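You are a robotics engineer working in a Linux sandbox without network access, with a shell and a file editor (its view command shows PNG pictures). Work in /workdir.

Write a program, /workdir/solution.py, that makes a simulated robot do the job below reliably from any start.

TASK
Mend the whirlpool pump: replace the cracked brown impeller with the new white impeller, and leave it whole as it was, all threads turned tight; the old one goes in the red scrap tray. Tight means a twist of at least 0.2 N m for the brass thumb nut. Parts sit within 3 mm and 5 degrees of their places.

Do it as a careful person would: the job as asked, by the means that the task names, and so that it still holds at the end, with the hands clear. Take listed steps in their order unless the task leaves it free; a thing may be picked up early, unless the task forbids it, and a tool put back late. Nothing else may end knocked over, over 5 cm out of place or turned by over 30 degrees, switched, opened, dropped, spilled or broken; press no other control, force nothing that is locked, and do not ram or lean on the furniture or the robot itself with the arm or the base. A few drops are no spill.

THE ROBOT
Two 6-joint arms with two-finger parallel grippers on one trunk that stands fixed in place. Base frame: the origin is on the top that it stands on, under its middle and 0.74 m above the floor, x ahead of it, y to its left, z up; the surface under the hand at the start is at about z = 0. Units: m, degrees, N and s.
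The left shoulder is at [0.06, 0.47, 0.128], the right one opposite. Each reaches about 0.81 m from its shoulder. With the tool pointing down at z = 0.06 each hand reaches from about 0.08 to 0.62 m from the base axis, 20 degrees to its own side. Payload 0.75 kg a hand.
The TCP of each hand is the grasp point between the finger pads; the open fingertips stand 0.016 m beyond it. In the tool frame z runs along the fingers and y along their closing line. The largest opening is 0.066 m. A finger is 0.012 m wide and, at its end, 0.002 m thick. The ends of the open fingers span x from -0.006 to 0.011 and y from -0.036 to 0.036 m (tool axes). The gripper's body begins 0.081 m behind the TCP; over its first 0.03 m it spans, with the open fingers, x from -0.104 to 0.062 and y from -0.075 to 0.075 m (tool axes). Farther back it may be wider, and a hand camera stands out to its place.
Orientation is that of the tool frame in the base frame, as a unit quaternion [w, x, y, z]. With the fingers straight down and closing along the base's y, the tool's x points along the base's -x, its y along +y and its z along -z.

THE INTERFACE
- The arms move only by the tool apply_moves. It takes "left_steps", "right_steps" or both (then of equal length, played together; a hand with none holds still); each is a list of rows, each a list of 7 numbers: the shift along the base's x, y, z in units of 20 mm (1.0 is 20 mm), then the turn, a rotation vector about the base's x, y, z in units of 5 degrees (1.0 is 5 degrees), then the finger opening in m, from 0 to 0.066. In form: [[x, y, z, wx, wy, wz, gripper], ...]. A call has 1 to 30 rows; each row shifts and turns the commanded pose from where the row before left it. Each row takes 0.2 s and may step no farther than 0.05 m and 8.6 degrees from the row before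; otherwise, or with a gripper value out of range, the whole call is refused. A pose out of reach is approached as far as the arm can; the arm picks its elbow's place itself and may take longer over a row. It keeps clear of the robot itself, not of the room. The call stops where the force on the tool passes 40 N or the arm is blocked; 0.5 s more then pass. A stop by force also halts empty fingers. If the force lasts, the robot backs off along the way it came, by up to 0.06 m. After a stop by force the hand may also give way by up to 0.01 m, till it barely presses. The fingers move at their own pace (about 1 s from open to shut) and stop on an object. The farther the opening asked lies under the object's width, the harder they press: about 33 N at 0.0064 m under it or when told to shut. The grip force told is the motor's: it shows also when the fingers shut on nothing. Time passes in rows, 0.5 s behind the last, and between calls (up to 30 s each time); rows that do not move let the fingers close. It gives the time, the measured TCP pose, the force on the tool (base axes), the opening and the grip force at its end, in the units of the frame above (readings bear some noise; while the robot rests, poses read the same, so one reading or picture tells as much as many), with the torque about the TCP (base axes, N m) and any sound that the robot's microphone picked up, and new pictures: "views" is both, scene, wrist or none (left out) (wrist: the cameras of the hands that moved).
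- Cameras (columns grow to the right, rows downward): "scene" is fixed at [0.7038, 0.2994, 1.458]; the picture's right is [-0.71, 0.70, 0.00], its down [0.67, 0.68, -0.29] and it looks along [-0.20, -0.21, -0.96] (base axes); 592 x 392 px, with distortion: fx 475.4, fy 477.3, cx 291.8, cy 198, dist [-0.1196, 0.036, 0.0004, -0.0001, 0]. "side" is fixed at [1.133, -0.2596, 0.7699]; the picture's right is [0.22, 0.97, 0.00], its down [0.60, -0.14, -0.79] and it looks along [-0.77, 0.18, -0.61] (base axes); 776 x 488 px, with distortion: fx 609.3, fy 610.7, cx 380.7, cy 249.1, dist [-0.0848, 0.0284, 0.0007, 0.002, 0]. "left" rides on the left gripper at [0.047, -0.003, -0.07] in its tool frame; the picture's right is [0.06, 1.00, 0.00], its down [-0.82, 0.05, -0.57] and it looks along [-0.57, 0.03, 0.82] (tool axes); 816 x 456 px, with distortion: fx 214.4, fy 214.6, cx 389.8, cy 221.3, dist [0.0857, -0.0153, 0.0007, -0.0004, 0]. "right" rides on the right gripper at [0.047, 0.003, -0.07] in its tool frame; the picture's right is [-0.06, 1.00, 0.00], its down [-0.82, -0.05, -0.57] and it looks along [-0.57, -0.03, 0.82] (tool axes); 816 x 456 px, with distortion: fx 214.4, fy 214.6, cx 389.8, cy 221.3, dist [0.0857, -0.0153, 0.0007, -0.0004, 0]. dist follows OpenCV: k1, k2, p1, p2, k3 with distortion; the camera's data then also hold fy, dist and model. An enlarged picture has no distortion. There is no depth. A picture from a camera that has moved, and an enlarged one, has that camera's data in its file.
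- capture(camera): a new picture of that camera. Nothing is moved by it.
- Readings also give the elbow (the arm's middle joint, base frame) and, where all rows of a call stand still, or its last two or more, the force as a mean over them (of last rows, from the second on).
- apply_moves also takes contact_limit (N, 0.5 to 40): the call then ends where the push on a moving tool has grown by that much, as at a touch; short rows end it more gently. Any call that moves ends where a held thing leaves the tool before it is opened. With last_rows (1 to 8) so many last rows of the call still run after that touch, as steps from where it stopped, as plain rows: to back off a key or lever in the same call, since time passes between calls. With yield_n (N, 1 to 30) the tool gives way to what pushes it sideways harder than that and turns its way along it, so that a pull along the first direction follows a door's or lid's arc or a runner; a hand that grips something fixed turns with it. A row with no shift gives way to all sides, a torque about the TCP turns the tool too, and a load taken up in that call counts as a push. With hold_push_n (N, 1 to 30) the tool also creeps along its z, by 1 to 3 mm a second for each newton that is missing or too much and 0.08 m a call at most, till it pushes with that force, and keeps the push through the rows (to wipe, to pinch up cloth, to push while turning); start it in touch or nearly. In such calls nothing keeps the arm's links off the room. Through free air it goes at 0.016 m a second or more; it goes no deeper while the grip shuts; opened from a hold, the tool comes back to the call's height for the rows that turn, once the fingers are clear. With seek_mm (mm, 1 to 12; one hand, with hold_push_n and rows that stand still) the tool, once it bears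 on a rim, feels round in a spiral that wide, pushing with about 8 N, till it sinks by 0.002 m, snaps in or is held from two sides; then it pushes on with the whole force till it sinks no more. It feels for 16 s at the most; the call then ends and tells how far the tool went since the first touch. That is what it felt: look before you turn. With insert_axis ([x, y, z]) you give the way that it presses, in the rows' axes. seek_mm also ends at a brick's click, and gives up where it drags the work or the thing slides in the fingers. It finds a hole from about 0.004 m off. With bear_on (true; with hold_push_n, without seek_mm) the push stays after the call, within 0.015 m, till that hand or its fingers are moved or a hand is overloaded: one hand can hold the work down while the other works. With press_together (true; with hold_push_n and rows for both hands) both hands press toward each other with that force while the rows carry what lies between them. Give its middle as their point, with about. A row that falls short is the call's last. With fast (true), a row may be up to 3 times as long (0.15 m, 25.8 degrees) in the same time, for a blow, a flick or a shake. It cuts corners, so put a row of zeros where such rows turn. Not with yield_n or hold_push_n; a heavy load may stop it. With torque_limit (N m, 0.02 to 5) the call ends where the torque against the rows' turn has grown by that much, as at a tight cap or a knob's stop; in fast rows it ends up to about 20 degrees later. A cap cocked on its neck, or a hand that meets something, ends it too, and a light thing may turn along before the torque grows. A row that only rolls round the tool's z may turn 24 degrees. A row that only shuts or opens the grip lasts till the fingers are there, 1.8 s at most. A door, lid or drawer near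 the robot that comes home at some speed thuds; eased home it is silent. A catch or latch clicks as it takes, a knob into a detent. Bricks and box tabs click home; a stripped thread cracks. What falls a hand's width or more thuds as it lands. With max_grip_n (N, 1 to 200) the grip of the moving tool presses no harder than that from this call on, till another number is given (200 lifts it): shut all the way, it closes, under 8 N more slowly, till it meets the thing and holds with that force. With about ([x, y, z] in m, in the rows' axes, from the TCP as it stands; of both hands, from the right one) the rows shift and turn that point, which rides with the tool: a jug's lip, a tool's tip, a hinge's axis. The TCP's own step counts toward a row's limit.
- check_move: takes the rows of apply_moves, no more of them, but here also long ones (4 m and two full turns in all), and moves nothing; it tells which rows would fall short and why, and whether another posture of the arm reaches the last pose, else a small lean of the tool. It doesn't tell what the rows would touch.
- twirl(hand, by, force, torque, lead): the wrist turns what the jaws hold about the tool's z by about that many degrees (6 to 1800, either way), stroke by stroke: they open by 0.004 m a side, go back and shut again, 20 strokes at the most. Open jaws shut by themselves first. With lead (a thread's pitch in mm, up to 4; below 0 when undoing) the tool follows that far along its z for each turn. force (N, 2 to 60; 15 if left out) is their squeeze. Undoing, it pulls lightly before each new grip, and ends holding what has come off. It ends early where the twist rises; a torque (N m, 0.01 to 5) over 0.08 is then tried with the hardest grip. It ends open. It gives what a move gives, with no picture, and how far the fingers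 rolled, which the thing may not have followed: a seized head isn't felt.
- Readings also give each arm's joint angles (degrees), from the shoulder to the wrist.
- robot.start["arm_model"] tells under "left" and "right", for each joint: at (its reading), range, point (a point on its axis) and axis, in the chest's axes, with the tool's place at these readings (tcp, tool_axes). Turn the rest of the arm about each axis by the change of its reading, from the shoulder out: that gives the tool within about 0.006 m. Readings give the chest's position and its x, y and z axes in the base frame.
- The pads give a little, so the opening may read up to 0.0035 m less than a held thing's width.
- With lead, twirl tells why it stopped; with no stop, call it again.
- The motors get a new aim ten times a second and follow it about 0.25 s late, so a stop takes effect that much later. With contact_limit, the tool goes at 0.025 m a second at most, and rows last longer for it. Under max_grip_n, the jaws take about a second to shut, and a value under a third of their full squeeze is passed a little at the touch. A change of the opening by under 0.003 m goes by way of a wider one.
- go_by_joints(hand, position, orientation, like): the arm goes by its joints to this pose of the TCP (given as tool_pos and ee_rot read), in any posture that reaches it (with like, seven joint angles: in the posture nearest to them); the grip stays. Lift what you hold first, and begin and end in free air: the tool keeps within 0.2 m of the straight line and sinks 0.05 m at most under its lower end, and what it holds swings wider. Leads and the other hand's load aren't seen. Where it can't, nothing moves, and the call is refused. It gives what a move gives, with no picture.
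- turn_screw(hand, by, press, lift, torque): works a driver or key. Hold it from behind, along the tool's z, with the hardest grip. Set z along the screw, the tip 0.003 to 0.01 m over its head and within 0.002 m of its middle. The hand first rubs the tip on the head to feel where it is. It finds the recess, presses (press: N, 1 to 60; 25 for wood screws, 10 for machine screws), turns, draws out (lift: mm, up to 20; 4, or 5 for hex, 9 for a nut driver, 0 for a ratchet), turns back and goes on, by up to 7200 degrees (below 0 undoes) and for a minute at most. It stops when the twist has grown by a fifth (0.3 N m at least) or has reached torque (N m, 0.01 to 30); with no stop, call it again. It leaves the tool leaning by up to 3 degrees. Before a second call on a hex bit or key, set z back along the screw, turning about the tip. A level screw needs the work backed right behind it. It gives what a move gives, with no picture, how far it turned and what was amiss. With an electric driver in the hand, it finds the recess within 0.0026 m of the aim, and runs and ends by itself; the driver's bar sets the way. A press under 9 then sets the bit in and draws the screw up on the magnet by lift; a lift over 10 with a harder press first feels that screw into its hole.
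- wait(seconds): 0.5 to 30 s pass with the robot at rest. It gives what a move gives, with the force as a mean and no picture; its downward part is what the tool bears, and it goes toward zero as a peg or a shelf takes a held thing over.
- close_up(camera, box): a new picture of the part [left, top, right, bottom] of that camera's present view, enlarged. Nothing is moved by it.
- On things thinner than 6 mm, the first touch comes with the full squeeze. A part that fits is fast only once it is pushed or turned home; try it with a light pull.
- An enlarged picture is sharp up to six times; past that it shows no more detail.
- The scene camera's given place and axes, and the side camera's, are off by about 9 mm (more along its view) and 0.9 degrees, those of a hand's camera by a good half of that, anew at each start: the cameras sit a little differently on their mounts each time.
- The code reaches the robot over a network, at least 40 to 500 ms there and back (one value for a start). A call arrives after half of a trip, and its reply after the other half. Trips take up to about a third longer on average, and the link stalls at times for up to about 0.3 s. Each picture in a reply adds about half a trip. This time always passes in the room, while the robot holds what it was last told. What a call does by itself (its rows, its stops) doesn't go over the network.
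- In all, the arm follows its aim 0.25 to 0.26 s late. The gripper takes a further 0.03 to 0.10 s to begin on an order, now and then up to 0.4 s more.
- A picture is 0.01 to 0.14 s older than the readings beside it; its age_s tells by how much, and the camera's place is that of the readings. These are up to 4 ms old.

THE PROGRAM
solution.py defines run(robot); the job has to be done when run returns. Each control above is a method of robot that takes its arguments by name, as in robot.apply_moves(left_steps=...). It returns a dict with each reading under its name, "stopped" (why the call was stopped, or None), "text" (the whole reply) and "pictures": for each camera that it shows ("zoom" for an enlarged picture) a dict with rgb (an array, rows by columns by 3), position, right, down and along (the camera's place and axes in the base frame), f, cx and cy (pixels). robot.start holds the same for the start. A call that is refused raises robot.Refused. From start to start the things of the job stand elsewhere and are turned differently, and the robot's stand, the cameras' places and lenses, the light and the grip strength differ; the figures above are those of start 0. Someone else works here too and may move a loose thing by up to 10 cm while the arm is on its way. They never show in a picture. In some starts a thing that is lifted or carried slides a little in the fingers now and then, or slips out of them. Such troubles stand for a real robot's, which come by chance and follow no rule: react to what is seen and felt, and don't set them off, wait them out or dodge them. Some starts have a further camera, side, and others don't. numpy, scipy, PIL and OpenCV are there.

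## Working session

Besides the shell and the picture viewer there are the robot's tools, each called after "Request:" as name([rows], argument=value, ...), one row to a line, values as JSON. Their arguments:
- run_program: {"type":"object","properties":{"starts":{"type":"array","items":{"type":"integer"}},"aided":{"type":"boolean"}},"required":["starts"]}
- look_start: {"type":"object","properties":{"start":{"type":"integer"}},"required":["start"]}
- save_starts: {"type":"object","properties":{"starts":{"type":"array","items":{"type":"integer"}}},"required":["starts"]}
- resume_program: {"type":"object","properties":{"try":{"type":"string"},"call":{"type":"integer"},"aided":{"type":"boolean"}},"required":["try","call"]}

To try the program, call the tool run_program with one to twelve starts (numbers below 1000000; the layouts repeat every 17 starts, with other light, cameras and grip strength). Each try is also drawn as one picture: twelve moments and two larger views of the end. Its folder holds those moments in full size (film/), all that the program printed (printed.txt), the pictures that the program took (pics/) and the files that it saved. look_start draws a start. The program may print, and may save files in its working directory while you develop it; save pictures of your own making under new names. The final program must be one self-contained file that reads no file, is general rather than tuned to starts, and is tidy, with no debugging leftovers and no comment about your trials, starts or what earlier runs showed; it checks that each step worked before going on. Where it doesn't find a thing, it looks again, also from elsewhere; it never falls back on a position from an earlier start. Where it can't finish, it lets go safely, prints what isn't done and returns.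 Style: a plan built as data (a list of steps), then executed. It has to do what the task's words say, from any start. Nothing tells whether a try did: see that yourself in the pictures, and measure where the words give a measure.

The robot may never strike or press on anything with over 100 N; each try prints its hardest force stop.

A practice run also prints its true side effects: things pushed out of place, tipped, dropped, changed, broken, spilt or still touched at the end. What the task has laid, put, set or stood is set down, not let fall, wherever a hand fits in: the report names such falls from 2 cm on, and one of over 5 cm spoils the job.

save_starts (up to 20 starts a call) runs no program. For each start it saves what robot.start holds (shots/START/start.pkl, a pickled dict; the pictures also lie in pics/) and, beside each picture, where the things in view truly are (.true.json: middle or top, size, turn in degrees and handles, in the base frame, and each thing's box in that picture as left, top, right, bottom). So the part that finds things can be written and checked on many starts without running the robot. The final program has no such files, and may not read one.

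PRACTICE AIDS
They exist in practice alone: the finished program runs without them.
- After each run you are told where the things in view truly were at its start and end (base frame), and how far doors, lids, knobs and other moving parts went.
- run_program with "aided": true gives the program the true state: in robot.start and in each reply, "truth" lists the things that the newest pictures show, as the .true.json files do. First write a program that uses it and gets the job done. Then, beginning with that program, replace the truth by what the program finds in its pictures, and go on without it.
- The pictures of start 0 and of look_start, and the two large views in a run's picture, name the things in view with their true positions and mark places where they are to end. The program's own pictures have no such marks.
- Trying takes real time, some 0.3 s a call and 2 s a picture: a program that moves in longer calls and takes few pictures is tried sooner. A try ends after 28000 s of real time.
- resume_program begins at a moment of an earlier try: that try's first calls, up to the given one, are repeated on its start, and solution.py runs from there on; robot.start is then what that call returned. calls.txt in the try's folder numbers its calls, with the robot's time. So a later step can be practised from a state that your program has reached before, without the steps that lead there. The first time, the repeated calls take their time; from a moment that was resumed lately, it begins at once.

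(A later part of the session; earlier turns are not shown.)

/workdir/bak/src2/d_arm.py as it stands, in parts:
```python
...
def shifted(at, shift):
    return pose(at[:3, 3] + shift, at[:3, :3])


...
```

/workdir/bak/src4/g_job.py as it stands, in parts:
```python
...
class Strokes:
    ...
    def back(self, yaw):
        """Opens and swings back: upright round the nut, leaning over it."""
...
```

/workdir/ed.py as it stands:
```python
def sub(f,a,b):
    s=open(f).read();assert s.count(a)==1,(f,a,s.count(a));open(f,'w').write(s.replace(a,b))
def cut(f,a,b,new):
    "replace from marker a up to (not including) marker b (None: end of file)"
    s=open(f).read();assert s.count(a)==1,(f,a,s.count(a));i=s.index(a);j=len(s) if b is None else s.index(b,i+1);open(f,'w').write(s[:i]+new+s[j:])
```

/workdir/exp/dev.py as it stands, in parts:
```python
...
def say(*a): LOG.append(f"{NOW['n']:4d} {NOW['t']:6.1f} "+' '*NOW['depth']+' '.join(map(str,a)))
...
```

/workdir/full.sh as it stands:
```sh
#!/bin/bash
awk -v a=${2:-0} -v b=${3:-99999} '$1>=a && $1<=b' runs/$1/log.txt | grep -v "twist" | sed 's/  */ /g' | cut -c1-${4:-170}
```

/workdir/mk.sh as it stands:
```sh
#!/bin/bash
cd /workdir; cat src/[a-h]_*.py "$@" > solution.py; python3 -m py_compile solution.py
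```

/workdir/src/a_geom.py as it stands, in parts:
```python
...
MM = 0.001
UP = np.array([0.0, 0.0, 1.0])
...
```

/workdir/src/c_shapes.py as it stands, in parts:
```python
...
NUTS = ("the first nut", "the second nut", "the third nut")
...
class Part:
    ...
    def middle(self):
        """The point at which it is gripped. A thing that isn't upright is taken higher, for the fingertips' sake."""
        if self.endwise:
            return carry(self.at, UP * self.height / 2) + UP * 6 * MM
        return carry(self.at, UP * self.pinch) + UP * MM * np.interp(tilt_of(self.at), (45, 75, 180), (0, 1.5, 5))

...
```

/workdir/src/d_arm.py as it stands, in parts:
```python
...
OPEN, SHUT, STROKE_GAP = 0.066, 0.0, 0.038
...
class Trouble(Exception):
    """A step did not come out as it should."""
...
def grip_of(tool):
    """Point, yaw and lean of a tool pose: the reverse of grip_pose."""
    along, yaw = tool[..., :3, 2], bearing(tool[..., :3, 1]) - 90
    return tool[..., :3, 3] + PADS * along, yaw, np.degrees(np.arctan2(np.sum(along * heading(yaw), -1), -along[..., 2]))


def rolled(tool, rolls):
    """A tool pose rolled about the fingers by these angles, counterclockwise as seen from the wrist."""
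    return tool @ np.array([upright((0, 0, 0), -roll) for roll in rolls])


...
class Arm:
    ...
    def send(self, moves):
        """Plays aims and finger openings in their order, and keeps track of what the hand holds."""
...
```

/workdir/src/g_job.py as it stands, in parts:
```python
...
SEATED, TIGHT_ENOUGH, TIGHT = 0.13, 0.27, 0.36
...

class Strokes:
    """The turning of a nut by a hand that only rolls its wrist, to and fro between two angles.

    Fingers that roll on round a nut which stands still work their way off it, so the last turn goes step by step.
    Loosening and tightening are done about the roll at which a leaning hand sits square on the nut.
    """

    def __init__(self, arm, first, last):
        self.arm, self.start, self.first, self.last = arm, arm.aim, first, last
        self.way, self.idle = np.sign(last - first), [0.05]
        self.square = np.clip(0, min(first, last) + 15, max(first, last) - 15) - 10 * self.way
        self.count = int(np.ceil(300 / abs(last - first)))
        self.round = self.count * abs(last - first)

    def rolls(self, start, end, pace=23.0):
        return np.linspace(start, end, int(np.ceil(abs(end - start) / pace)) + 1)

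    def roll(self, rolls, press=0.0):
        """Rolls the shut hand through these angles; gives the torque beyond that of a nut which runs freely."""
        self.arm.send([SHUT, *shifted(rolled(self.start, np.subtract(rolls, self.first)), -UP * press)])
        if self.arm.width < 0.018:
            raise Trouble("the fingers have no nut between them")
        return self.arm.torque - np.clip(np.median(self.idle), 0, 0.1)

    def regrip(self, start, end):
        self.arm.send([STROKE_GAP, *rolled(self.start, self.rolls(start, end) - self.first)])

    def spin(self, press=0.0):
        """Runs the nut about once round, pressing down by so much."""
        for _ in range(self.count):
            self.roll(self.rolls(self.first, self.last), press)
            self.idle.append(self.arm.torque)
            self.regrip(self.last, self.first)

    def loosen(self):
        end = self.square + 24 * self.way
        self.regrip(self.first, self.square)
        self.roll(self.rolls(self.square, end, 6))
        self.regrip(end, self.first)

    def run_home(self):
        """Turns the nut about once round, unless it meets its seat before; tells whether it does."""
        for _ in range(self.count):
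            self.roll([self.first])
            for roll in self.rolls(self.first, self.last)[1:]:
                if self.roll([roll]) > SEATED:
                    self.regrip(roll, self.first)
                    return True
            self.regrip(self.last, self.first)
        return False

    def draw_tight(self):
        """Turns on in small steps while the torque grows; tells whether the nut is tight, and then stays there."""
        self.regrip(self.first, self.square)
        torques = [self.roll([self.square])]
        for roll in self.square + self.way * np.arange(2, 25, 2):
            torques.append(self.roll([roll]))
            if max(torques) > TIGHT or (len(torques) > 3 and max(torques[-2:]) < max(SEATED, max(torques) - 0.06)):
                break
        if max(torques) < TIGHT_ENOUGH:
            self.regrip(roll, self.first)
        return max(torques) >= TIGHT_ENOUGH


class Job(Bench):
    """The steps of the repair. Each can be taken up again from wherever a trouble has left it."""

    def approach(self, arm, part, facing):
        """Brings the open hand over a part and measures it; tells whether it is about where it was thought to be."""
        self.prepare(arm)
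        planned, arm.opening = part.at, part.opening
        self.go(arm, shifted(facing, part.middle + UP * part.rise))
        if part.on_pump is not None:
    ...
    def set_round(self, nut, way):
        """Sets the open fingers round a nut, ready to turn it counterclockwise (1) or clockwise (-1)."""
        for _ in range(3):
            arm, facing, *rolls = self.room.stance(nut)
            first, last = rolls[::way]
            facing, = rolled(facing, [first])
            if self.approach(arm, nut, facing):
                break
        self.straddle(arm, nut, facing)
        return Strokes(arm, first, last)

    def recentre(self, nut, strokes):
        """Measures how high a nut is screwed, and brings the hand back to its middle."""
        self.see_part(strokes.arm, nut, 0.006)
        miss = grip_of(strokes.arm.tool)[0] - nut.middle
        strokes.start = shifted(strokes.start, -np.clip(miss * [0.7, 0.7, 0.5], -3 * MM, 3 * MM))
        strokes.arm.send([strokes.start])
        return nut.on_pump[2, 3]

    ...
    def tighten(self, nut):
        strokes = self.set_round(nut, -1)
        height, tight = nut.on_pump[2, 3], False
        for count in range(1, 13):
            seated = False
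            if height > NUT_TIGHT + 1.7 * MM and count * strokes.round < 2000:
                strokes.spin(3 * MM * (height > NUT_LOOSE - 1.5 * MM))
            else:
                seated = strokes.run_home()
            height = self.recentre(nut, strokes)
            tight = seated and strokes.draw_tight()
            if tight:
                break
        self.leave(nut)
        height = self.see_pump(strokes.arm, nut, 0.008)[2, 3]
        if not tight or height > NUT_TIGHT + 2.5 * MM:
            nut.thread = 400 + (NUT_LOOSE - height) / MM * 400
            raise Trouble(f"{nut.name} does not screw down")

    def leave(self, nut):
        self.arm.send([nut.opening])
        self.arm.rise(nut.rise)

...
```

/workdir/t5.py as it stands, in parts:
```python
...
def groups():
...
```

```bash
cd /workdir; ./full.sh 029_start163 150 200 165 | tail -62
```

```text
 161 369.6 >l 1 p[329.4 146.4 196.2] y-80 l-0 lag[-1.4 2.0 -2.4] [0.4 1.3 0.2] w25.7 g33 F[-7.6, 8.4, -6.4] T-0.01 
 162 369.6 TRUTH nut 333 147 177 y-14 t1
 163 369.6 #37 nut 0.84 [329.4 147.2 160.2] y-79.9 ax(-0.6,-0.6)
 163 369.6 #38 pump10 0.86 [334.5 68.5 137.1] y113.0 ax(-0.1,0.0)
 163 369.6 = see_pump [74.4 -26.1 23.1] y167.0 ax(-0.4,0.7)
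 164 372.4 >l 4 p[329.8 145.9 231.5] y-80 l-0 lag[-1.0 1.5 -0.1] [0.1 1.2 0.1] w25.7 g33 F[-10.0, 10.2, -8.2] T-0.02 
 165 372.4 TRUTH impe 513 -134 20 y-141 t0 | nut 333 146 213 y-14 t1
 165 372.4 #39 nut 0.88 [329.7 146.4 195.1] y-80.1 ax(-0.5,-0.3)
 165 372.4 SET_ASIDE left
 165 372.4 PUT_DOWN left
 166 382.0 >l 21 p[150.4 -54.7 81.8] y-60 l-1 lag[-0.1 5.5 -2.6] [0.9 0.3 0.3] w25.7 g33 F[-2.7, 13.2, -1.2] T0.01 
 167 382.0 TRUTH moto 337 68 81 y112 t0 | cove 338 68 167 y112 t0 | nut 151 -60 63 y5 t1
 167 382.0 #40 nut 0.88 [149.8 -53.9 45.3] y-59.6 ax(0.2,-1.1)
 168 384.1 >l 4 p[151.0 -58.6 48.1] y-60 l0 lag[0.6 1.5 3.6] [-0.1 0.1 0.1] w25.7 g33 F[1.1, -3.3, 3.8] T-0.00 
 169 385.1 >l 1 p[150.9 -57.3 43.3] y-60 l-0 lag[0.5 2.8 1.8] [0.1 0.3 0.1] w25.7 g33 F[0.6, -4.5, 3.6] T0.02 
 170 386.1 >l 1 p[150.9 -57.9 41.0] y-60 l0 lag[0.5 2.2 2.5] [-0.1 0.2 0. ] w25.7 g33 F[1.0, -2.2, 3.9] T-0.00 
 171 387.1 >l 1 p[151.0 -57.8 38.1] y-60 l0 lag[0.6 2.3 2.6] [-0.1 0.1 0. ] w25.7 g32 F[0.7, -3.1, 3.8] T-0.01 
 172 388.1 >l 1 p[151.3 -57.8 37.5] y-60 l0 lag[0.9 2.3 5.0] [-0.2 0.2 0. ] w25.7 g34 F[2.2, -6.9, 11.4] T-0.00 
 172 388.1 LET_GO left
 173 389.7 >l 2 p[150.1 -57.1 35.4] y-60 l0 lag[-0.6 2.2 1.5] [-0.2 0.4 -0.1] w45.9 g0 F[0.7, -4.5, 3.6] T0.05 
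 174 391.4 >l 5 p[148.5 -51.9 63.7] y-60 l-2 lag[-2.2 7.4 -18.2] [ 1.9 0.9 -0. ] w45.9 g0 F[1.0, -1.1, -6.3] T0.01 
 175 391.4 TRUTH nut 390 10 160 y112 t0 | nut 151 -61 19 y5 t0 | impe 337 68 155 y112 t0
 176 391.4 #41 nut 0.83 [149.6 -57.5 1.0] y-60.0 ax(0.1,-0.3)
 176 391.4 UNSCREW third nut
 176 391.4 SET_ROUND third nut 1
 176 391.4 = stance (left [-0.9 1.2 6.8] y-54.5 ax(7.2,-10.1) DOWN -70 70)
 177 402.8 >l 22 p[380.2 22.0 227.3] y-124 l5 lag[-2.7 4.0 -0.6] [ 1.1 2. -0.1] w45.9 g0 F[-12.9, 16.5, -8.1] T-0.01 
 178 402.8 TRUTH leaf 443 -390 133 y134 t0
 178 402.8 #42 pump10 0.82 [335.9 72.2 136.7] y111.9 ax(-0.6,-0.2)
 178 402.8 #43 nut 0.88 [387.8 13.8 142.1] y-48.1 ax(-0.6,-0.4)
 178 402.8 = see_pump [-73.6 -26.4 5.1] y-160.0 ax(-0.1,0.1)
 179 407.9 >l 7 p[386.3 14.8 204.6] y-124 l4 lag[0.7 1.2 -0.7] [ 0.7 1.4 -0.4] w45.9 g0 F[-1.0, 2.9, 0.7] T-0.01 
 180 410.3 >l 7 p[387.9 15.8 205.1] y-124 l4 lag[2.4 2.0 -4.5] [ 0.9 1.3 -0.2] w45.9 g0 F[6.6, -7.8, 4.4] T0.01 
 181 410.3 TRUTH tray 41 210 15 y156 t0
 182 410.3 #44 nut 0.83 [388.4 13.0 142.4] y-48.1 ax(0.2,0.4)
 183 412.5 >l 2 p[387.3 14.8 179.9] y-124 l4 lag[1.8 1.0 -14.2] [ 1.8 2.2 -0. ] w45.7 g0 F[15.6, -20.8, 6.9] T-0.01 
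 184 413.5 >l 1 p[387.5 14.6 179.7] y-124 l4 lag[2.0 0.8 -13.7] [1.7 2. 0. ] w45.7 g0 F[15.1, -20.6, 7.1] T-0.03 
 185 413.5 TRUTH tray 521 -176 7 y132 t0
 186 413.5 #45 nut 0.81 [388.4 13.0 142.7] y-48.1 ax(0.1,0.5)
 186 413.5 LOOSEN
 187 416.5 >l 5 p[386.6 14.0 178.7] y-64 l12 lag[1.1 0.2 -14.7] [ 1.2 1.8 -0.4] w38.7 g0 F[14.7, -18.4, 5.6] T-0.01 
 188 418.7 >l 6 p[387.6 15.2 178.9] y-41 l12 lag[2.1 1.4 -14.5] [ 1.1 1. -0.5] w25.1 g33 F[10.2, -14.5, 0.8] T-0.13 
 189 420.9 >l 6 p[384.3 15.4 189.0] y-123 l5 lag[-1.2 1.6 -4.4] [0.9 2. 0.2] w38.1 g0 F[-6.1, 6.8, -3.0] T0.06 
 190 423.8 >l 9 p[387.0 15.7 187.5] y15 l6 lag[1.5 1.9 -5.9] [ 0.8 -0.1 -0.6] w26.3 g33 F[-2.8, 3.3, -0.2] T-0.09 
 191 426.6 >l 9 p[384.1 15.5 192.0] y-123 l5 lag[-1.4 1.7 -1.4] [0.7 1.8 0.3] w38.1 g0 F[-11.1, 14.7, -6.3] T0.00 
 192 429.6 >l 9 p[392.0 18.7 195.8] y16 l6 lag[6.5 4.9 2.4] [-0.2 -0.7 0.9] w0.0 g24 F[6.4, -6.8, 7.9] T-0.01 
 192 429.6 !!TROUBLE the fingers have no nut between them
 192 429.6 RECOVER
 193 431.1 >l 1 p[387.6 15.5 194.4] y15 l6 lag[2.1 1.7 1.0] [-0.1 -0.6 0.4] w45.0 g0 F[0.9, -1.9, 2.8] T0.01 
 194 433.0 >l 5 p[384.5 19.4 232.9] y15 l6 lag[2.0 1.5 -5.5] [ 0.7 -0. 0.1] w45.0 g0 F[-10.3, 14.1, -9.4] T-0.01 
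 194 433.0 UNSCREW third nut
 194 433.0 SET_ROUND third nut 1
 194 433.0 = stance (left [-0.9 1.2 6.8] y-54.3 ax(7.3,-10.1) DOWN -70 70)
 195 443.6 >l 27 p[382.7 20.7 226.4] y-124 l5 lag[-2.0 2.4 -1.1] [0.7 1.8 0.1] w45.7 g0 F[-3.9, 5.6, 0.6] T-0.02 
 196 443.6 TRUTH cove 338 69 167 y112 t0 | nut 390 11 160 y-79 t0
 196 443.6 #46 pump10 0.81 [335.5 71.8 138.0] y111.6 ax(0.0,0.4)
 196 443.6 #47 nut 0.87 [387.2 12.8 143.9] y-48.4 ax(0.1,0.4)
 196 443.6 = see_pump [-73.9 -26.4 5.5] y-160.0 ax(0.0,-0.1)
 197 448.8 >l 7 p[385.7 16.1 215.9] y-124 l5 lag[1.6 2.8 0.7] [ 0.4 1.1 -0.4] w45.7 g0 F[-1.1, 2.1, 2.5] T-0.02 
 198 451.3 >l 7 p[386.7 14.9 209.3] y-124 l4 lag[1.8 2.5 -0.7] [ 0.8 1. -0.3] w45.7 g0 F[3.6, -4.6, 5.9] T-0.02 
 199 451.3 TRUTH nut 241 271 19 y4 t0
 200 451.3 #48 nut 0.87 [387.8 13.8 143.5] y-48.4 ax(0.3,0.2)
```

```bash
cd /workdir; ls shots | head -30 | tr '\n' ' '; python3 - <<'E'
import pickle,numpy as np
s=pickle.load(open('shots/0/start.pkl','rb'))
m=s['arm_model']['left']
for k,v in m.items(): print(k,np.round(v,4).tolist() if not isinstance(v,str) else v)
E
ls runs/030_start159; head -c 1500 runs/030_start159/calls.txt; sed -n 139,145p runs/030_start159/calls.txt | cut -c1-400
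```

```text
0 1 10 100 101 102 103 104 105 106 107 108 109 11 110 111 112 113 114 115 116 117 118 119 12 120 121 122 123 124 at [59.77, 10.04, 0.0, 62.85, 0.0, 108.07, 59.51]
range [[-175.0, 175.0], [-104.0, 70.0], [0.0, 0.0], [2.0, 178.0], [-175.0, 175.0], [-105.0, 126.0], [-175.0, 175.0]]
point [[0.06, 0.47, -0.048], [0.06, 0.47, 0.0], [0.06, 0.47, 0.0], [0.1159, 0.3741, 0.2851], [0.2121, 0.209, 0.3439], [0.2602, 0.1264, 0.3733], [0.2594, 0.1279, 0.2686]]
axis [[0.0, 0.0, -1.0], [0.864, 0.5035, 0.0], [0.0, 0.0, 0.0], [0.864, 0.5035, 0.0], [-0.4812, 0.8258, -0.2942], [0.864, 0.5035, 0.0001], [0.0084, -0.0145, 0.9999]]
calls.txt
film
film.png
log.txt
pics
printed.txt
rec.pkl
solution.py
1 4.7 s apply_moves
2 4.9 s capture
3 15.0 s apply_moves
4 15.2 s capture
5 16.3 s capture
6 16.7 s close_up
7 26.5 s apply_moves
8 26.7 s capture
9 38.5 s apply_moves
10 39.6 s apply_moves
11 39.8 s capture
12 41.0 s close_up
13 50.0 s apply_moves
14 51.5 s apply_moves
15 51.8 s capture
16 56.1 s apply_moves
17 58.2 s apply_moves
18 58.5 s capture
19 58.8 s close_up
20 60.1 s apply_moves
21 61.3 s apply_moves
22 61.5 s capture
23 61.9 s close_up
24 64.7 s apply_moves
25 66.9 s apply_moves
26 69.8 s apply_moves
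27 74.2 s apply_moves
28 78.4 s apply_moves
29 78.6 s capture
30 79.0 s close_up
31 80.6 s apply_moves
32 84.8 s apply_moves
33 89.1 s apply_moves
34 89.3 s capture
35 89.6 s close_up
36 91.4 s apply_moves
37 95.8 s apply_moves
38 100.0 s apply_moves
39 100.2 s capture
40 100.5 s close_up
41 102.3 s apply_moves
42 106.4 s apply_moves
43 110.5 s apply_moves
44 110.8 s capture
45 111.2 s close_up
46 112.9 s apply_moves
47 117.1 s apply_moves
48 121.2 s apply_moves
49 121.5 s capture
50 121.8 s close_up
51 123.5 s apply_moves
52 127.9 s apply_moves
53 132.1 s apply_moves
54 132.3 s capture
55 132.8 s close_up
56 134.5 s apply_moves
57 138.9 s apply_moves
58 143.2 s apply_moves
59 143.5 s capture
60 143.8 s close_up
61 145.6 s apply_moves
62 149.7 s apply_moves
63 153.9 s apply_moves
64 154.2 s capture
65 154.6 s close_up
66 156.2 s apply_moves
67 157.3 s apply_moves
68 159.1 s apply_moves
69 167.3 s apply_moves
70 167.6 s capture
71 171.4 s apply_moves
72 173.5 s apply_mo139 251.6 s apply_moves
140 251.8 s capture
141 253.2 s apply_moves
142 253.5 s capture
143 254.9 s apply_moves
144 255.2 s capture
145 256.4 s apply_movesTraceback (most recent call last):
  File "<stdin>", line 4, in <module>
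    return _wrapfunc(a, 'round', decimals=decimals, out=out)
    return _wrapit(obj, method, *args, **kwds)
    result = getattr(arr, method)(*args, **kwds)
numpy._core._exceptions._UFuncOutputCastingError: Cannot cast ufunc 'multiply' output from dtype('float64') to dtype('bool') with casting rule 'same_kind'
```

```bash
cd /workdir; cat > t41.py <<'E'
import re,glob,sys
for f in sorted(glob.glob('runs/0[2-9]*/log.txt')):
    if f<'runs/'+sys.argv[1] or (len(sys.argv)>2 and f>'runs/'+sys.argv[2]): continue
    L=open(f).read().split('\n');nut=None;on=False
    for i,l in enumerate(L):
        m=re.search(r'#\d+ nut \S+ \[(\S+) (\S+) (\S+)\]',l)
        if m: nut=[float(x) for x in m.groups()]
        if re.search('UNSCREW|TIGHTEN',l):
            if on: print(head,' '.join(seq))
            on=True;seq=[];head=f[5:-8].replace('start','')+' '+l.split()[0]+' '+l.split()[2][:2]
        elif on and re.search('PICK|SCREW_ON|WITHDRAW|RECOVER',l): on=False;print(head,' '.join(seq))
        if on:
            m=re.search(r'= stance \((\w+) .* ax\((\S+),(\S+)\) DOWN (\S+) (\S+)\)',l)
            if m: head+=f" {m.group(1)[0]} lean{(float(m.group(2))**2+float(m.group(3))**2)**.5:.0f} {m.group(4)}..{m.group(5)}:"
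            m=re.search(r'>\w (\d+) p\[(\S+) (\S+) (\S+)\] y(\S+) l(\S+) lag\[(\S+) (\S+) (\S+)\].* w(\S+) g(\S+) .* T(\S+)',l)
            if m:
                n,x,y,z,_,_,_,_,lz,w,g,T=[float(v) for v in m.groups()]
                if 36<w<40 and n>1: seq.append(f"{z-7-nut[2]:.0f}")
                elif 36<w<40 : seq.append(f"({lz:.0f})")
E
python3 t41.py 029 030 | cut -c1-220
```

```text
029_158 10 UN l lean0 -140..160: 30 41 41 (-3) 37 (-2) 33 (-0) 32 (-2) 30 (-2) 30 (-3) 30 (-2) 30 (-2)
029_158 96 UN l lean0 -160..160: 21 26 26 (-1) 28 (-1) 29 (-2) 29 (-2) 29 (-1) 29 (-2) 29 (-1) 29 (-1)
029_158 179 UN l lean20 -35..35: 26 29 35 37 38 37 37 (-1) 33 34 32 34 34 (-3) 31 30 31 31 28 (-5) 31 32 30 30 31 (-3) 30 30 30 30 30 (-5) 29 29 29 29 29 (-4) 29 29 29 29 29 (-4)
029_158 481 TI l lean0 -140..160: 39 (3) 35 (-0) 32 (-2) 34 (1) 31 (-1) 30 (-1) 30 (-2) 34 (2) 23 31 32 (1) 23 32 31 (0) 20
029_158 629 TI l lean0 -160..160: 26 (1) 25 (-3) 30 (0) 28 (-3) 30 (-2) 31 (-1) 32 (-0) 26 31 32 (1) 26 29 31 (-0) 26 30 30 (-1) 27 30 30 (-1) 26 30 30 (-1) 28 31
029_158 765 UN l lean0 -105..160: 23 25 25 26 (0) 27 27 (0) 28 28 (-1) 28 28 (0) 28 28 (-0) 29 29 (0)
029_158 822 TI l lean0 -105..160: 23 22 (-5) 26 27 (-4) 28 28 (-4) 31 29 (-4) 35 (2) 30
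029_159 8 UN r lean0 -160..160: 23 22 22 (-3) 25 (-0) 26 (-2) 28 (-3) 29 (-2) 28 (-3) 31 (0) 27 (-1)
029_159 97 UN r lean0 -160..105: 20 23 22 24
029_159 129 UN l lean0 -160..160: 20 24 25 (-4) 28 (-5) 26 (-6) 28 (-6) 31 (-4) 30 (-4)
029_159 210 UN r lean0 -160..130: 24 25 23 23 (-3) 24 24 (-2) 28 26 (-2) 26 27 (-2) 28 28 (-2)
029_159 476 TI r lean5 -150..160: 25 (-2) 29 (-1) 29 (-1) 30 (-1) 30 (-2) 32 (0) 32 (1) 32 (1) 29 30 30 (-0) 29
029_159 616 TI r lean0 -160..160: 29 (-3) 30 (-2) 30 (-2) 30 (-2) 31 (-1) 31 (-2) 31 (-0) 29 32 31 (-1) 21
029_163 10 UN l lean0 -150..155: 18 25 26 (-2) 28 (-2) 28 (-1) 29 (-2) 29 (-1) 29 (-2) 30 (0) 29 (0)
029_163 97 UN l lean0 -115..160: 24 24 24 24 (1) 27 26 (-0) 27 28 (-1) 28 28 (0) 27 28 (-0)
029_163 176 UN l lean12 -70..70: 29 39 42
029_163 194 UN l lean12 -70..70: 26 38 38 38 38 (-2) 34 35 34 (-3) 31 32 31 (-3) 30 31 30 (-3) 29 29 29 (-2) 29 29 29 (-3)
029_163 476 TI l lean0 -150..155: 22 (-6) 28 (-3) 29 (-2) 27 (-5) 30 (-2) 32 (-2) 32 (-1) 34 (2) 26
029_163 608 TI l lean0 -115..160: 21 21 (-3) 27 26 (-3) 27 31 (1) 31 30 (3) 30 33 32 (0) 28 32 32 (2) 27 30 31 (1) 26 30 32 (4) 26 28 30 (1) 25 28 30 (1) 26 29 29 (-0) 27
029_171 10 UN l lean0 -140..160: 24 31 33 (0) 30 (-2) 29 (-2) 31 (-1) 29 (-2) 29 (-2) 30 (-1) 28 (-3)
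029_171 97 UN l lean0 -105..160: 23 24 (-1) 27 28 (-1) 27 28 (-0) 27 27 (-0) 28 28 (-1)
029_171 172 UN l lean10 -160..160: 25 36 37 (0) 32 (-2) 30 (-4) 29 (-3) 30 (-2) 30 (-5) 29 (-3) 29 (-3)
029_171 610 TI l lean0 -140..160: 31 (0) 29 (-2) 32 (1) 31 (0) 30 (-2) 32 (1) 31 (-0) 31 (0) 22
029_171 747 TI l lean0 -105..160: 26 25 (1) 28 29 (1) 29 30 (1) 31 31 (2) 32 (1) 26
```

```bash
cd /workdir; awk '$1>=646 && $1<=680' runs/027_start143/log.txt | grep -v twist | sed 's/  */ /g' | cut -c1-200; grep "TRUTH" runs/027_start143/log.txt | grep -o "^ *[0-9]* \|nut [0-9-]* [0-9-]* [12][0-9] [^|]*" | tr '\n' ' ' | sed 's/\( [0-9]* \)\{1,\} *\([0-9]*\) *nut/\n\2 nut/g' | cut -c1-120 | tail -12
```

```text
 646 1287.8 >l 2 p[337.4 117.4 176.9] y-42 l-1 lag[0.8 2.4 -6.1] [0.6 1.3 0.2] w25.9 g33 F[0.7, -2.6, 0.4] T0.04 
 647 1289.1 >l 2 p[337.4 117.4 176.9] y-42 l-1 lag[0.8 2.4 -6.1] [0.5 1.2 2. ] w25.9 g33 F[0.8, -1.2, -0.6] T0.30 
 648 1290.4 >l 2 p[337.4 117.4 176.9] y-43 l-1 lag[0.8 2.4 -6.1] [0.3 1.4 2.7] w25.9 g33 F[0.0, -0.4, 0.7] T0.41 
 648 1290.4 = draw_tight True
 649 1291.8 >l 1 p[337.3 117.6 177.1] y-46 l-1 lag[0.7 2.6 -5.9] [ 0.6 1.4 -0. ] w46.1 g0 F[-1.2, 0.1, -2.8] T0.00 
 650 1293.7 >l 5 p[337.8 116.8 230.8] y-46 l-0 lag[1.2 1.8 -0.2] [0. 1.1 0.2] w46.1 g0 F[-9.1, 12.3, -6.7] T0.05 
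 651 1293.7 TRUTH nut 337 118 160 y1 t0
 651 1293.7 #162 pump11 0.78 [323.1 39.1 135.7] y100.0 ax(0.9,0.5)
 651 1293.7 #163 nut 0.92 [336.6 116.5 141.8] y80.0 ax(0.8,0.2)
 651 1293.7 = see_pump [73.9 -26.6 7.0] y-20.0 ax(-0.3,0.1)
 651 1293.7 SLIP_ON third nut 0.021 0.012 8 0.0009
 651 1293.7 PICK third nut
 651 1293.7 = best_grip (5.431 right [-0.6 -1.1 6.9] y60.6 ax(4.9,8.7) DOWN)
 652 1305.6 >l 15 p[301.2 470.5 337.9] y-0 l15 lag[3.0 0.5 6.1] [-0.8 0.2 -0.2] w46.1 g0 F[7.1, -0.5, 6.7] T-0.07 
 653 1313.8 >r 26 p[235.7 -157.2 92.0] y61 l10 lag[-1.7 -2.8 6.5] [ 0.7 0.4 -0.1] w46.3 g0 F[0.5, 1.3, 5.7] T0.00 
 654 1313.8 TRUTH leaf 373 -451 133 y131 t0 | tray 535 -271 7 y127 t0
 655 1313.8 #164 nut 0.87 [239.2 -152.9 1.3] y60.0 ax(-1.0,-0.3)
 656 1318.0 >r 7 p[237.6 -154.0 71.3] y60 l10 lag[-3.4 -1.1 6.5] [0.8 0.7 0.1] w46.3 g0 F[0.4, 0.8, 4.3] T-0.02 
 657 1320.3 >r 7 p[238.5 -155.2 69.1] y61 l10 lag[-3.0 -2.2 7.5] [0.8 1. 0.3] w46.3 g0 F[0.0, 0.7, 4.5] T-0.06 
 658 1320.3 TRUTH cove 320 41 167 y97 t0 | nut 230 -112 11 y-118 t77
 659 1320.3 #165 nut 0.09 [239.6 -152.6 1.8] y60.0 ax(-1.1,-0.3)
 661 1320.3 #166 nut 0.29 [225.9 -141.8 12.1] y60.0 ax(0.7,-0.5)
 661 1320.3 !!TROUBLE the third nut is not where it should be
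 661 1320.3 RECOVER
 662 1324.6 >r 1 p[239.2 -156.3 67.5] y61 l10 lag[-2.3 -3.3 5.9] [0.5 0.8 0.2] w61.0 g0 F[-0.9, -1.5, 2.6] T0.04 
 663 1326.4 >r 5 p[237.9 -157.6 102.0] y61 l8 lag[-3.6 -4.6 -4.6] [-0.5 1.5 0.3] w61.0 g0 F[0.8, 2.2, -7.5] T-0.03 
 663 1326.4 SLIP_ON third nut 0.021 0.012 8 0.0009
 663 1326.4 PICK third nut
 663 1326.4 LOCATE third nut
 663 1326.4 INSPECT third nut 
 664 1330.2 >r 6 p[238.8 -152.0 173.4] y60 l0 lag[-2.6 -3.3 3.4] [ 0.4 0.6 -0.1] w66.0 g0 F[-5.4, -9.0, -3.9] T0.01 
 665 1330.2 pattern brass 2 1.00 [229.8 -113.1 0.0] y0.0 ax(0.0,0.0)
 667 1330.2 #167 nut 0.77 [252.8 -122.6 5.6] y-0.9 ax(-65.1,20.4)
 667 1330.2 = best_grip (11.9 right [-4.2 1.6 5.4] y158.9 ax(36.9,-13.4) DOWN)
 667 1330.2 tilt 76 endwise False yaw/lean [-201. -40.] gap 13
 667 1330.2 = best_grip (60.27 right [0.0 0.0 7.0] y0.0 ax(-0.0,-0.0) DOWN)
 667 1330.2 tilt 76 endwise True yaw/lean [-101. 0.] gap 12
 668 1343.8 >r 20 p[220.0 -114.2 74.0] y-202 l-39 lag[-1.4 -3.7 6.4] [-0.9 1.4 -0.8] w46.2 g0 F[-0.3, 0.4, 3.9] T0.01 
 670 1343.8 #168 nut 0.74 [253.8 -125.1 8.1] y-1.4 ax(-65.1,21.2)
 671 1348.0 >r 7 p[221.7 -113.3 51.3] y-202 l-40 lag[-3.8 -2.4 6.8] [-0.7 1.2 -0.7] w46.2 g0 F[-0.8, -2.3, 2.3] T-0.03 
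 673 1348.0 #169 nut 0.79 [252.6 -125.5 8.2] y-1.4 ax(-65.1,21.2)
 674 1350.8 >r 3 p[222.9 -113.0 22.3] y-202 l-40 lag[-2.6 -2.1 7.5] [-1. 1.3 -0.6] w46.2 g0 F[-0.8, 2.5, 4.1] T0.00 
 676 1350.8 #170 nut 0.82 [251.5 -126.2 9.1] y-1.6 ax(-65.1,21.5)
 677 1353.3 >r 1 p[223.2 -112.8 21.6] y-202 l-40 lag[-2.3 -1.9 6.8] [-0.8 1.1 -0.7] w25.8 g33 F[-0.5, 2.6, 5.5] T-0.01 
 678 1355.2 >r 5 p[222.6 -117.4 56.0] y-202 l-41 lag[-2.9 -6.5 -6.8] [-2.4 1.3 -0.5] w25.8 g33 F[-0.1, 0.2, -7.9] T-0.00 
 679 1355.2 TRUTH nut 231 -115 47 y-119 t78
 679 1355.2 #171 nut 0.92 [251.6 -130.1 43.5] y160.2 ax(-64.4,22.7)
 680 1363.7 >r 21 p[367.5 -34.3 211.0] y-255 l37 lag[2.5 -0.8 -8.4] [-1.1 2.4 0.3] w25.8 g32 F[10.8, 9.7, 3.5] T-0.03 
318 nut 237 272 19 y-22 t0
 nut 236 -148 19 y-101 t0
 nut 328 242 19 y79 t0   329   332   335   340   342   344   357
365 nut 237 272 19 y-22 t0
 nut 236 -148 19 y-101 t0 
372 nut 328 242 19 y79 t0  375   378   381   385   397   413   415
427 nut 236 -148 19 y-101 t0
432 nut 328 242 19 y79 t0   434   441   446   451   456   461   480
506 nut 236 -148 19 y-101 t0
523 nut 328 242 19 y79 t0   533   535   546   548   553   557
572 nut 236 -148 19 y-101 t0  583   590   597   628   642   651
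658 nut 230 -112 11 y-118 t77  679   681   686   689   699   704   707   711   718   723   728   733   738   743   762  
```

```bash
cd /workdir; cp -r src bak/src8; cat > e1.py <<'E'
from ed import *
g='src/g_job.py'
cut(g,'class Strokes:','class Job(Bench):','''class Strokes:
    """The turning of a nut by a hand that only rolls its wrist, to and fro between two angles.

    Fingers that roll on round a nut which stands still work their way off it, so the last turn goes step by step.
    Loosening and tightening are done about the roll at which a leaning hand sits square on the nut, and last for
    more than one facet of its head, since the pads hold well only on a flat.
    """

    def __init__(self, arm, nut, first, last):
        self.arm, self.nut, self.start, self.first, self.last = arm, nut, arm.aim, first, last
        self.way, self.idle, self.sag = np.sign(last - first), [0.05], 4 * MM
        square = np.clip(0, min(first, last) + 15, max(first, last) - 15)
        self.firm = square + self.way * np.arange(-18, 19, 3)
        self.count = int(np.ceil(300 / abs(last - first)))
        self.round = self.count * abs(last - first)

    def rolls(self, start, end):
        return np.linspace(start, end, int(np.ceil(abs(end - start) / 23)) + 1)

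    def short(self, tool):
        """How far a tool's pads are below the height at which the fingertips stay above the cover's dome."""
        return self.nut.middle[2] + 3 * MM - grip_of(tool)[0][2]

    def aims(self, rolls, press=0.0):
        height = self.short(self.start) + self.sag - press
        return shifted(rolled(self.start, np.subtract(rolls, self.first)), UP * height)

    def roll(self, rolls, press=0.0):
        """Rolls the shut hand through these angles; gives the torque beyond that of a nut which runs freely."""
        self.arm.send([SHUT, *self.aims(rolls, press)])
        if self.arm.width < 0.018:
            raise Trouble("the fingers have no nut between them")
        return self.arm.torque - np.clip(np.median(self.idle), 0, 0.1)

    def regrip(self, start, end):
        """Rolls the open hand back. It drifts up and down as it rolls, so its height is set right on the way."""
        rolls = self.rolls(start, end)
        for first in range(0, max(len(rolls) - 1, 1), 3):
            self.arm.send([*[STROKE_GAP] * (first == 0), *self.aims(rolls[first:first + 4])])
            self.sag = np.clip(self.sag + np.clip(0.7 * self.short(self.arm.tool), -4 * MM, 4 * MM), -4 * MM, 14 * MM)

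    def spin(self, press=0.0):
        """Runs the nut about once round, pressing down by so much."""
        for _ in range(self.count):
            self.roll(self.rolls(self.first, self.last), press)
            self.idle.append(self.arm.torque)
            self.regrip(self.last, self.first)

    def loosen(self):
        self.regrip(self.first, self.firm[0])
        self.roll(self.firm[::2])
        self.regrip(self.firm[-1], self.first)

    def run_home(self):
        """Turns the nut about once round, unless it meets its seat before; tells whether it does."""
        for _ in range(self.count):
            self.roll([self.first])
            for roll in self.rolls(self.first, self.last)[1:]:
                if self.roll([roll]) > SEATED:
                    self.regrip(roll, self.first)
                    return True
            self.regrip(self.last, self.first)
        return False

    def draw_tight(self):
        """Turns on in small steps till the torque is high; tells whether the nut is tight, and then stays there."""
        self.regrip(self.first, self.firm[0])
        peak = 0.0
        for roll in self.firm:
            peak = max(peak, self.roll([roll]))
            if peak > TIGHT:
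                break
        if peak < TIGHT_ENOUGH:
            self.regrip(roll, self.first)
        return peak >= TIGHT_ENOUGH


''')
sub(g,'return Strokes(arm, first, last)','return Strokes(arm, nut, first, last)')
sub(g,'''-np.clip(miss * [0.7, 0.7, 0.5], -3 * MM, 3 * MM))
        strokes.arm.send([strokes.start])''','''-np.clip(miss * [0.7, 0.7, 0], -3 * MM, 3 * MM))
        strokes.arm.send(strokes.aims([strokes.first]))''')
sub(g,'strokes.spin(3 * MM * (height','strokes.spin(5 * MM * (height')
E
python3 e1.py; grep -n "def send" -A12 src/d_arm.py | head -5; cat fake.py | head -60
```

```text
147:    def send(self, moves):
148-        """Plays aims and finger openings in their order, and keeps track of what the hand holds."""
149-        rows, last, opening = [], self.aim, self.opening
150-        for move in moves:
151-            if np.isscalar(move):
# offline stand-in for the robot: perfect vision, crude contacts; checks logic, row limits and planning
from vt2 import *
import vt,time,sys,io,contextlib
exec(open('/workdir/reach.py').read().split("if __name__")[0])
G=vt.__dict__
from vt import *
def scenefile(n):
    for d in sorted(glob.glob('runs/011_start*')+[d for d in glob.glob('runs/*_start*') if int(d[5:8])>=17]):
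        f=[f for f in sorted(glob.glob(d+'/pics/0*_scene.png')) if '000_' not in f]
        if f and int(d.split('start')[1])%17==n: return f[0]
    return f'shots/{n}/pics/000_scene.png'
class Refused(Exception): pass
class Fake:
    Refused=Refused
    def __init__(s,n,seed=0,move=False):
        s.start=pickle.load(open(f'shots/{n}/start.pkl','rb'));s.n=n;s.t=0;s.rng=np.random.default_rng(seed)
        T=truth(n);g=lambda k:[t for t in T if k in t['name']]
        U=lambda t,z:upright([*t['centre'][:2],z],t['yaw'])
        s.pump=U(g('motor')[0],DECK);s.leaf=U(g('leaflet')[0],0);w=g('white')[0];s.white=U(w,w['centre'][2]-.016)
        s.scene=View(loadpic(scenefile(n)))
        s.tray=U(g('red')[0],0) if g('red') else SP(s.scene,s.scene.pose,TRAY_COLOURS,np.array([.25,0,0]),.6,.02,np.arange(0,180,20))[1]
        s.parts=pump_parts()
        for p in s.parts.values(): p.at=s.pump@p.seat if p.on_pump is not None else s.white
        s.cmd={h:toolpose(s.start,h) for h in('left','right')};s.w={h:.066 for h in s.cmd};s.held={h:None for h in s.cmd};s.act=dict(s.cmd);s.tq=0;s.calls=0;s.pics=0;s.note=[]
    def stud(s,p):
        return p.shape is NUT and min(norm((s.pump@k-p.at)[:2,3]) for k in STUDS)<.003 and .13<p.at[2,3]<DECK+.0211
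    def reply(s,h,stopped=None,text=''):
        r={'time_s':s.t,'stopped':stopped,'text':text}
        for k in s.cmd:
            x,y,z,w=Rotation.from_matrix(s.act[k][:3,:3]).as_quat()
            r.update({k+'_tool_pos':s.act[k][:3,3].tolist(),k+'_ee_rot':[w,x,y,z],k+'_width':s.w[k],k+'_joint angles':[0]*7,k+'_force':[0,0,(s.act[k][2,3]-s.cmd[k][2,3])*2000],k+'_wrist_torque':[0,0,s.tq]})
        return r
    def apply_moves(s,left_steps=None,right_steps=None,max_grip_n=None):
        h='left' if left_steps else 'right';rows=left_steps or right_steps;assert 1<=len(rows)<=30;s.calls+=1;s.t+=.9;arm=[a for a in s.job.arms if a.side==h][0]
        for r in rows:
            d,w=np.array(r[:3])*.02,np.array(r[3:6])*5;c=s.cmd[h];s.t+=.2
            assert norm(d)<=.05 and 0<=r[6]<=.066 and (norm(w)<=8.6 or(norm(w)<=24 and norm(d)<1e-6 and norm(np.cross(w,c[:3,2]))<1e-3)),r
            s.cmd[h]=c=pose(c[:3,3]+d,turn(w)@c[:3,:3]);s.act[h]=c.copy()
            if np.isinf(arm.strain(c)): s.note.append(f'strain@{s.t:.0f}{h[0]}{np.round([*grip_of(c)[0],*grip_of(c)[1:]],2).tolist()}') if not s.note or not s.note[-1].startswith('strain') else 0
            g=s.job.room.clearance(arm,c,r[6],None,False) if 0 else 0
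            if r[6]>.03:
                s.w[h]=r[6];s.held[h]=None;s.tq=0
            elif not s.held[h]:
                s.t+=.6;p=min(s.parts.values(),key=lambda p:norm(p.middle-grip_of(c)[0]))
                if norm(p.middle-grip_of(c)[0])<.012: s.held[h]=[p,inverse(c)@p.at];s.w[h]=p.width
                else: s.w[h]=0
            if s.held[h]:
                p,g=s.held[h];at=c@g
                if s.stud(p):
                    dy=wrap(yaw_of(at)-yaw_of(p.at));z=p.at[2,3]-DECK
                    if z<NUT_LOOSE-1e-5 or (abs(dy)>1 and z<NUT_LOOSE+1e-5):
                        z=min(z+dy/360*MM*.96,NUT_LOOSE);p.at=upright([*p.at[:2,3],DECK+max(z,NUT_TIGHT)],yaw_of(at))
                        if z<NUT_TIGHT:
                            s.tq=min(s.tq+abs(dy)*.1,.6)
                        continue
                r_=norm((at-s.pump)[:2,3]);low=0 if r_>.1 else DECK+(NUT_LOOSE if p.shape is NUT else p.seat[2,3])
                up=max(0,low-at[2,3]);s.act[h]=shifted(c,UP*up);p.at=s.act[h]@g
        return s.reply(h)
    def go_by_joints(s,hand,position,orientation,like):
        w,x,y,z=orientation;n=pose(position,Rotation.from_quat([x,y,z,w]).as_matrix());assert norm(turn_vector(n@inverse(s.cmd[hand])))<3,turn_vector(n@inverse(s.cmd[hand]))
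```

```bash
cd /workdir; cat > exp/x7.py <<'E'

# ---- experiment: each nut two rounds out and tight again
def probe(job,name):
    nut=job.parts[name];say('UNSCREW',name[4:])
    s=job.set_round(nut,1);s.loosen()
    for _ in range(2): s.spin();job.recentre(nut,s)
    job.leave(nut);job.tighten(nut)
PLAN=PLAN[:1]+[(n,probe,n) for n in NUTS]
E
./mk.sh exp/dev.py exp/x7.py
```

```text
(no output)
```

Request:
run_program(starts=[159,163,158,2], aided=true)

```text
start 159: the program ran to its end; ended at 613 s after 375 calls; force stops 0; side effects: none; picture: runs/031_start159/film.png
truly, at the start (base frame, m): pump motor middle [0.177, -0.076, 0.081], turned 140.0 degrees; pump cover middle [0.178, -0.076, 0.167], turned 140.0 degrees; new white impeller middle [0.424, -0.154, 0.016], turned 90.0 degrees; brass thumb nut middle [0.127, -0.136, 0.16], turned 140.0 degrees; brass thumb nut middle [0.251, -0.104, 0.16], turned 140.0 degrees; brass thumb nut middle [0.139, -0.009, 0.16], turned 140.0 degrees; cracked brown impeller middle [0.177, -0.076, 0.155], turned 140.0 degrees; scrap top [0.085, 0.121, 0.004], turned 130.0 degrees; pump leaflet middle [0.397, -0.422, 0.133], turned 129.0 degrees; green spares tray middle [0.523, -0.248, 0.007], turned 132.0 degrees
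truly, at the end (base frame, m): pump motor middle [0.174, -0.082, 0.081], turned 140.0 degrees; pump cover middle [0.174, -0.081, 0.167], turned 140.0 degrees; new white impeller middle [0.424, -0.154, 0.016], turned 90.0 degrees; brass thumb nut middle [0.124, -0.141, 0.16], turned 118.0 degrees; brass thumb nut middle [0.247, -0.109, 0.16], turned 113.0 degrees; brass thumb nut middle [0.135, -0.014, 0.16], turned 113.0 degrees; cracked brown impeller middle [0.174, -0.082, 0.155], turned 140.0 degrees; scrap top [0.085, 0.121, 0.004], turned 130.0 degrees; red scrap tray middle [0.085, 0.121, 0.015], turned 130.0 degrees; pump leaflet middle [0.397, -0.422, 0.133], turned 129.0 degrees; green spares tray middle [0.523, -0.248, 0.007], turned 132.0 degrees
find the pump and the things round it
the first nut
the second nut
the third nut
The pump is mended.
sim 612.2 real 970 cpu 65

start 163: the program ran to its end; ended at 596 s after 348 calls; force stops 0; side effects: none; picture: runs/031_start163/film.png
truly, at the start (base frame, m): pump motor middle [0.337, 0.067, 0.081], turned 112.0 degrees; pump cover middle [0.337, 0.067, 0.167], turned 112.0 degrees; new white impeller middle [0.513, -0.134, 0.02], turned -141.0 degrees; brass thumb nut middle [0.265, 0.038, 0.16], turned 112.0 degrees; brass thumb nut middle [0.389, 0.009, 0.16], turned 112.0 degrees; brass thumb nut middle [0.334, 0.145, 0.16], turned 112.0 degrees; cracked brown impeller middle [0.337, 0.067, 0.155], turned 112.0 degrees; scrap top [0.041, 0.21, 0.004], turned 156.0 degrees; green spares tray middle [0.521, -0.176, 0.007], turned 132.0 degrees; red scrap tray middle [0.041, 0.21, 0.015], turned 156.0 degrees; pump leaflet middle [0.443, -0.39, 0.133], turned 134.0 degrees
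truly, at the end (base frame, m): pump motor middle [0.336, 0.069, 0.081], turned 112.0 degrees; pump cover middle [0.336, 0.07, 0.167], turned 112.0 degrees; new white impeller middle [0.513, -0.134, 0.02], turned -141.0 degrees; brass thumb nut middle [0.263, 0.04, 0.16], turned 90.0 degrees; brass thumb nut middle [0.388, 0.011, 0.16], turned 88.0 degrees; brass thumb nut middle [0.333, 0.147, 0.16], turned 83.0 degrees; cracked brown impeller middle [0.336, 0.069, 0.155], turned 112.0 degrees; scrap top [0.041, 0.21, 0.004], turned 156.0 degrees; pump leaflet middle [0.443, -0.39, 0.133], turned 134.0 degrees; yellow t-shirt middle [0.277, -0.573, 0.034]; green spares tray middle [0.521, -0.176, 0.007], turned 132.0 degrees; red scrap tray middle [0.041, 0.21, 0.015], turned 156.0 degrees
find the pump and the things round it
the first nut
the second nut
the third nut
The pump is mended.
sim 595.2 real 912 cpu 62

start 158: the program ran to its end; ended at 510 s after 346 calls; force stops 0; side effects: none; picture: runs/031_start158/film.png
truly, at the start (base frame, m): pump motor middle [0.379, 0.065, 0.081], turned 125.0 degrees; pump cover middle [0.38, 0.065, 0.167], turned 125.0 degrees; new white impeller middle [0.515, -0.139, 0.02], turned -85.0 degrees; brass thumb nut middle [0.315, 0.021, 0.16], turned 125.0 degrees; brass thumb nut middle [0.443, 0.02, 0.16], turned 125.0 degrees; brass thumb nut middle [0.36, 0.141, 0.16], turned 125.0 degrees; cracked brown impeller middle [0.379, 0.065, 0.155], turned 125.0 degrees; scrap top [0.049, 0.231, 0.004], turned 141.0 degrees; pump leaflet middle [0.403, -0.331, 0.133], turned 136.0 degrees; red scrap tray middle [0.049, 0.231, 0.015], turned 141.0 degrees; green spares tray middle [0.516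, -0.177, 0.007], turned 135.0 degrees
truly, at the end (base frame, m): pump motor middle [0.378, 0.068, 0.081], turned 125.0 degrees; pump cover middle [0.379, 0.069, 0.167], turned 125.0 degrees; new white impeller middle [0.515, -0.139, 0.02], turned -85.0 degrees; brass thumb nut middle [0.315, 0.023, 0.16], turned 105.0 degrees; brass thumb nut middle [0.442, 0.024, 0.16], turned 113.0 degrees; brass thumb nut middle [0.358, 0.144, 0.16], turned 98.0 degrees; cracked brown impeller middle [0.378, 0.068, 0.155], turned 125.0 degrees; scrap top [0.049, 0.231, 0.004], turned 141.0 degrees; pump leaflet middle [0.403, -0.331, 0.133], turned 136.0 degrees; yellow t-shirt middle [0.277, -0.573, 0.034]; green spares tray middle [0.516, -0.177, 0.007], turned 135.0 degrees
find the pump and the things round it
the first nut
the second nut
the third nut
The pump is mended.
sim 509.5 real 801 cpu 65

start 2: the program ran to its end; ended at 708 s after 376 calls; force stops 0; side effects: none; picture: runs/031_start2/film.png
truly, at the start (base frame, m): pump motor middle [0.277, -0.017, 0.081], turned 147.0 degrees; pump cover middle [0.277, -0.016, 0.167], turned 147.0 degrees; new white impeller middle [0.404, 0.173, 0.016], turned 73.0 degrees; brass thumb nut middle [0.234, -0.082, 0.16], turned 147.0 degrees; brass thumb nut middle [0.353, -0.035, 0.16], turned 147.0 degrees; brass thumb nut middle [0.23, 0.046, 0.16], turned 147.0 degrees; cracked brown impeller middle [0.277, -0.017, 0.155], turned 147.0 degrees; scrap top [0.063, 0.2, 0.004], turned 169.0 degrees; pump leaflet middle [0.428, -0.406, 0.133], turned 140.0 degrees; yellow t-shirt middle [0.277, -0.573, 0.034]; red scrap tray middle [0.063, 0.2, 0.015], turned 169.0 degrees
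truly, at the end (base frame, m): pump motor middle [0.278, -0.022, 0.081], turned 144.0 degrees; pump cover middle [0.278, -0.021, 0.167], turned 144.0 degrees; new white impeller middle [0.404, 0.173, 0.016], turned 73.0 degrees; brass thumb nut middle [0.232, -0.085, 0.16], turned 120.0 degrees; brass thumb nut middle [0.353, -0.043, 0.16], turned 115.0 degrees; brass thumb nut middle [0.234, 0.043, 0.16], turned 116.0 degrees; cracked brown impeller middle [0.278, -0.022, 0.155], turned 144.0 degrees; scrap top [0.063, 0.2, 0.004], turned 169.0 degrees; green spares tray middle [0.546, -0.201, 0.007], turned 124.0 degrees; pump leaflet middle [0.428, -0.406, 0.133], turned 140.0 degrees; red scrap tray middle [0.063, 0.2, 0.015], turned 169.0 degrees
find the pump and the things round it
the first nut
the second nut
the third nut
The pump is mended.
sim 707.5 real 997 cpu 69
```

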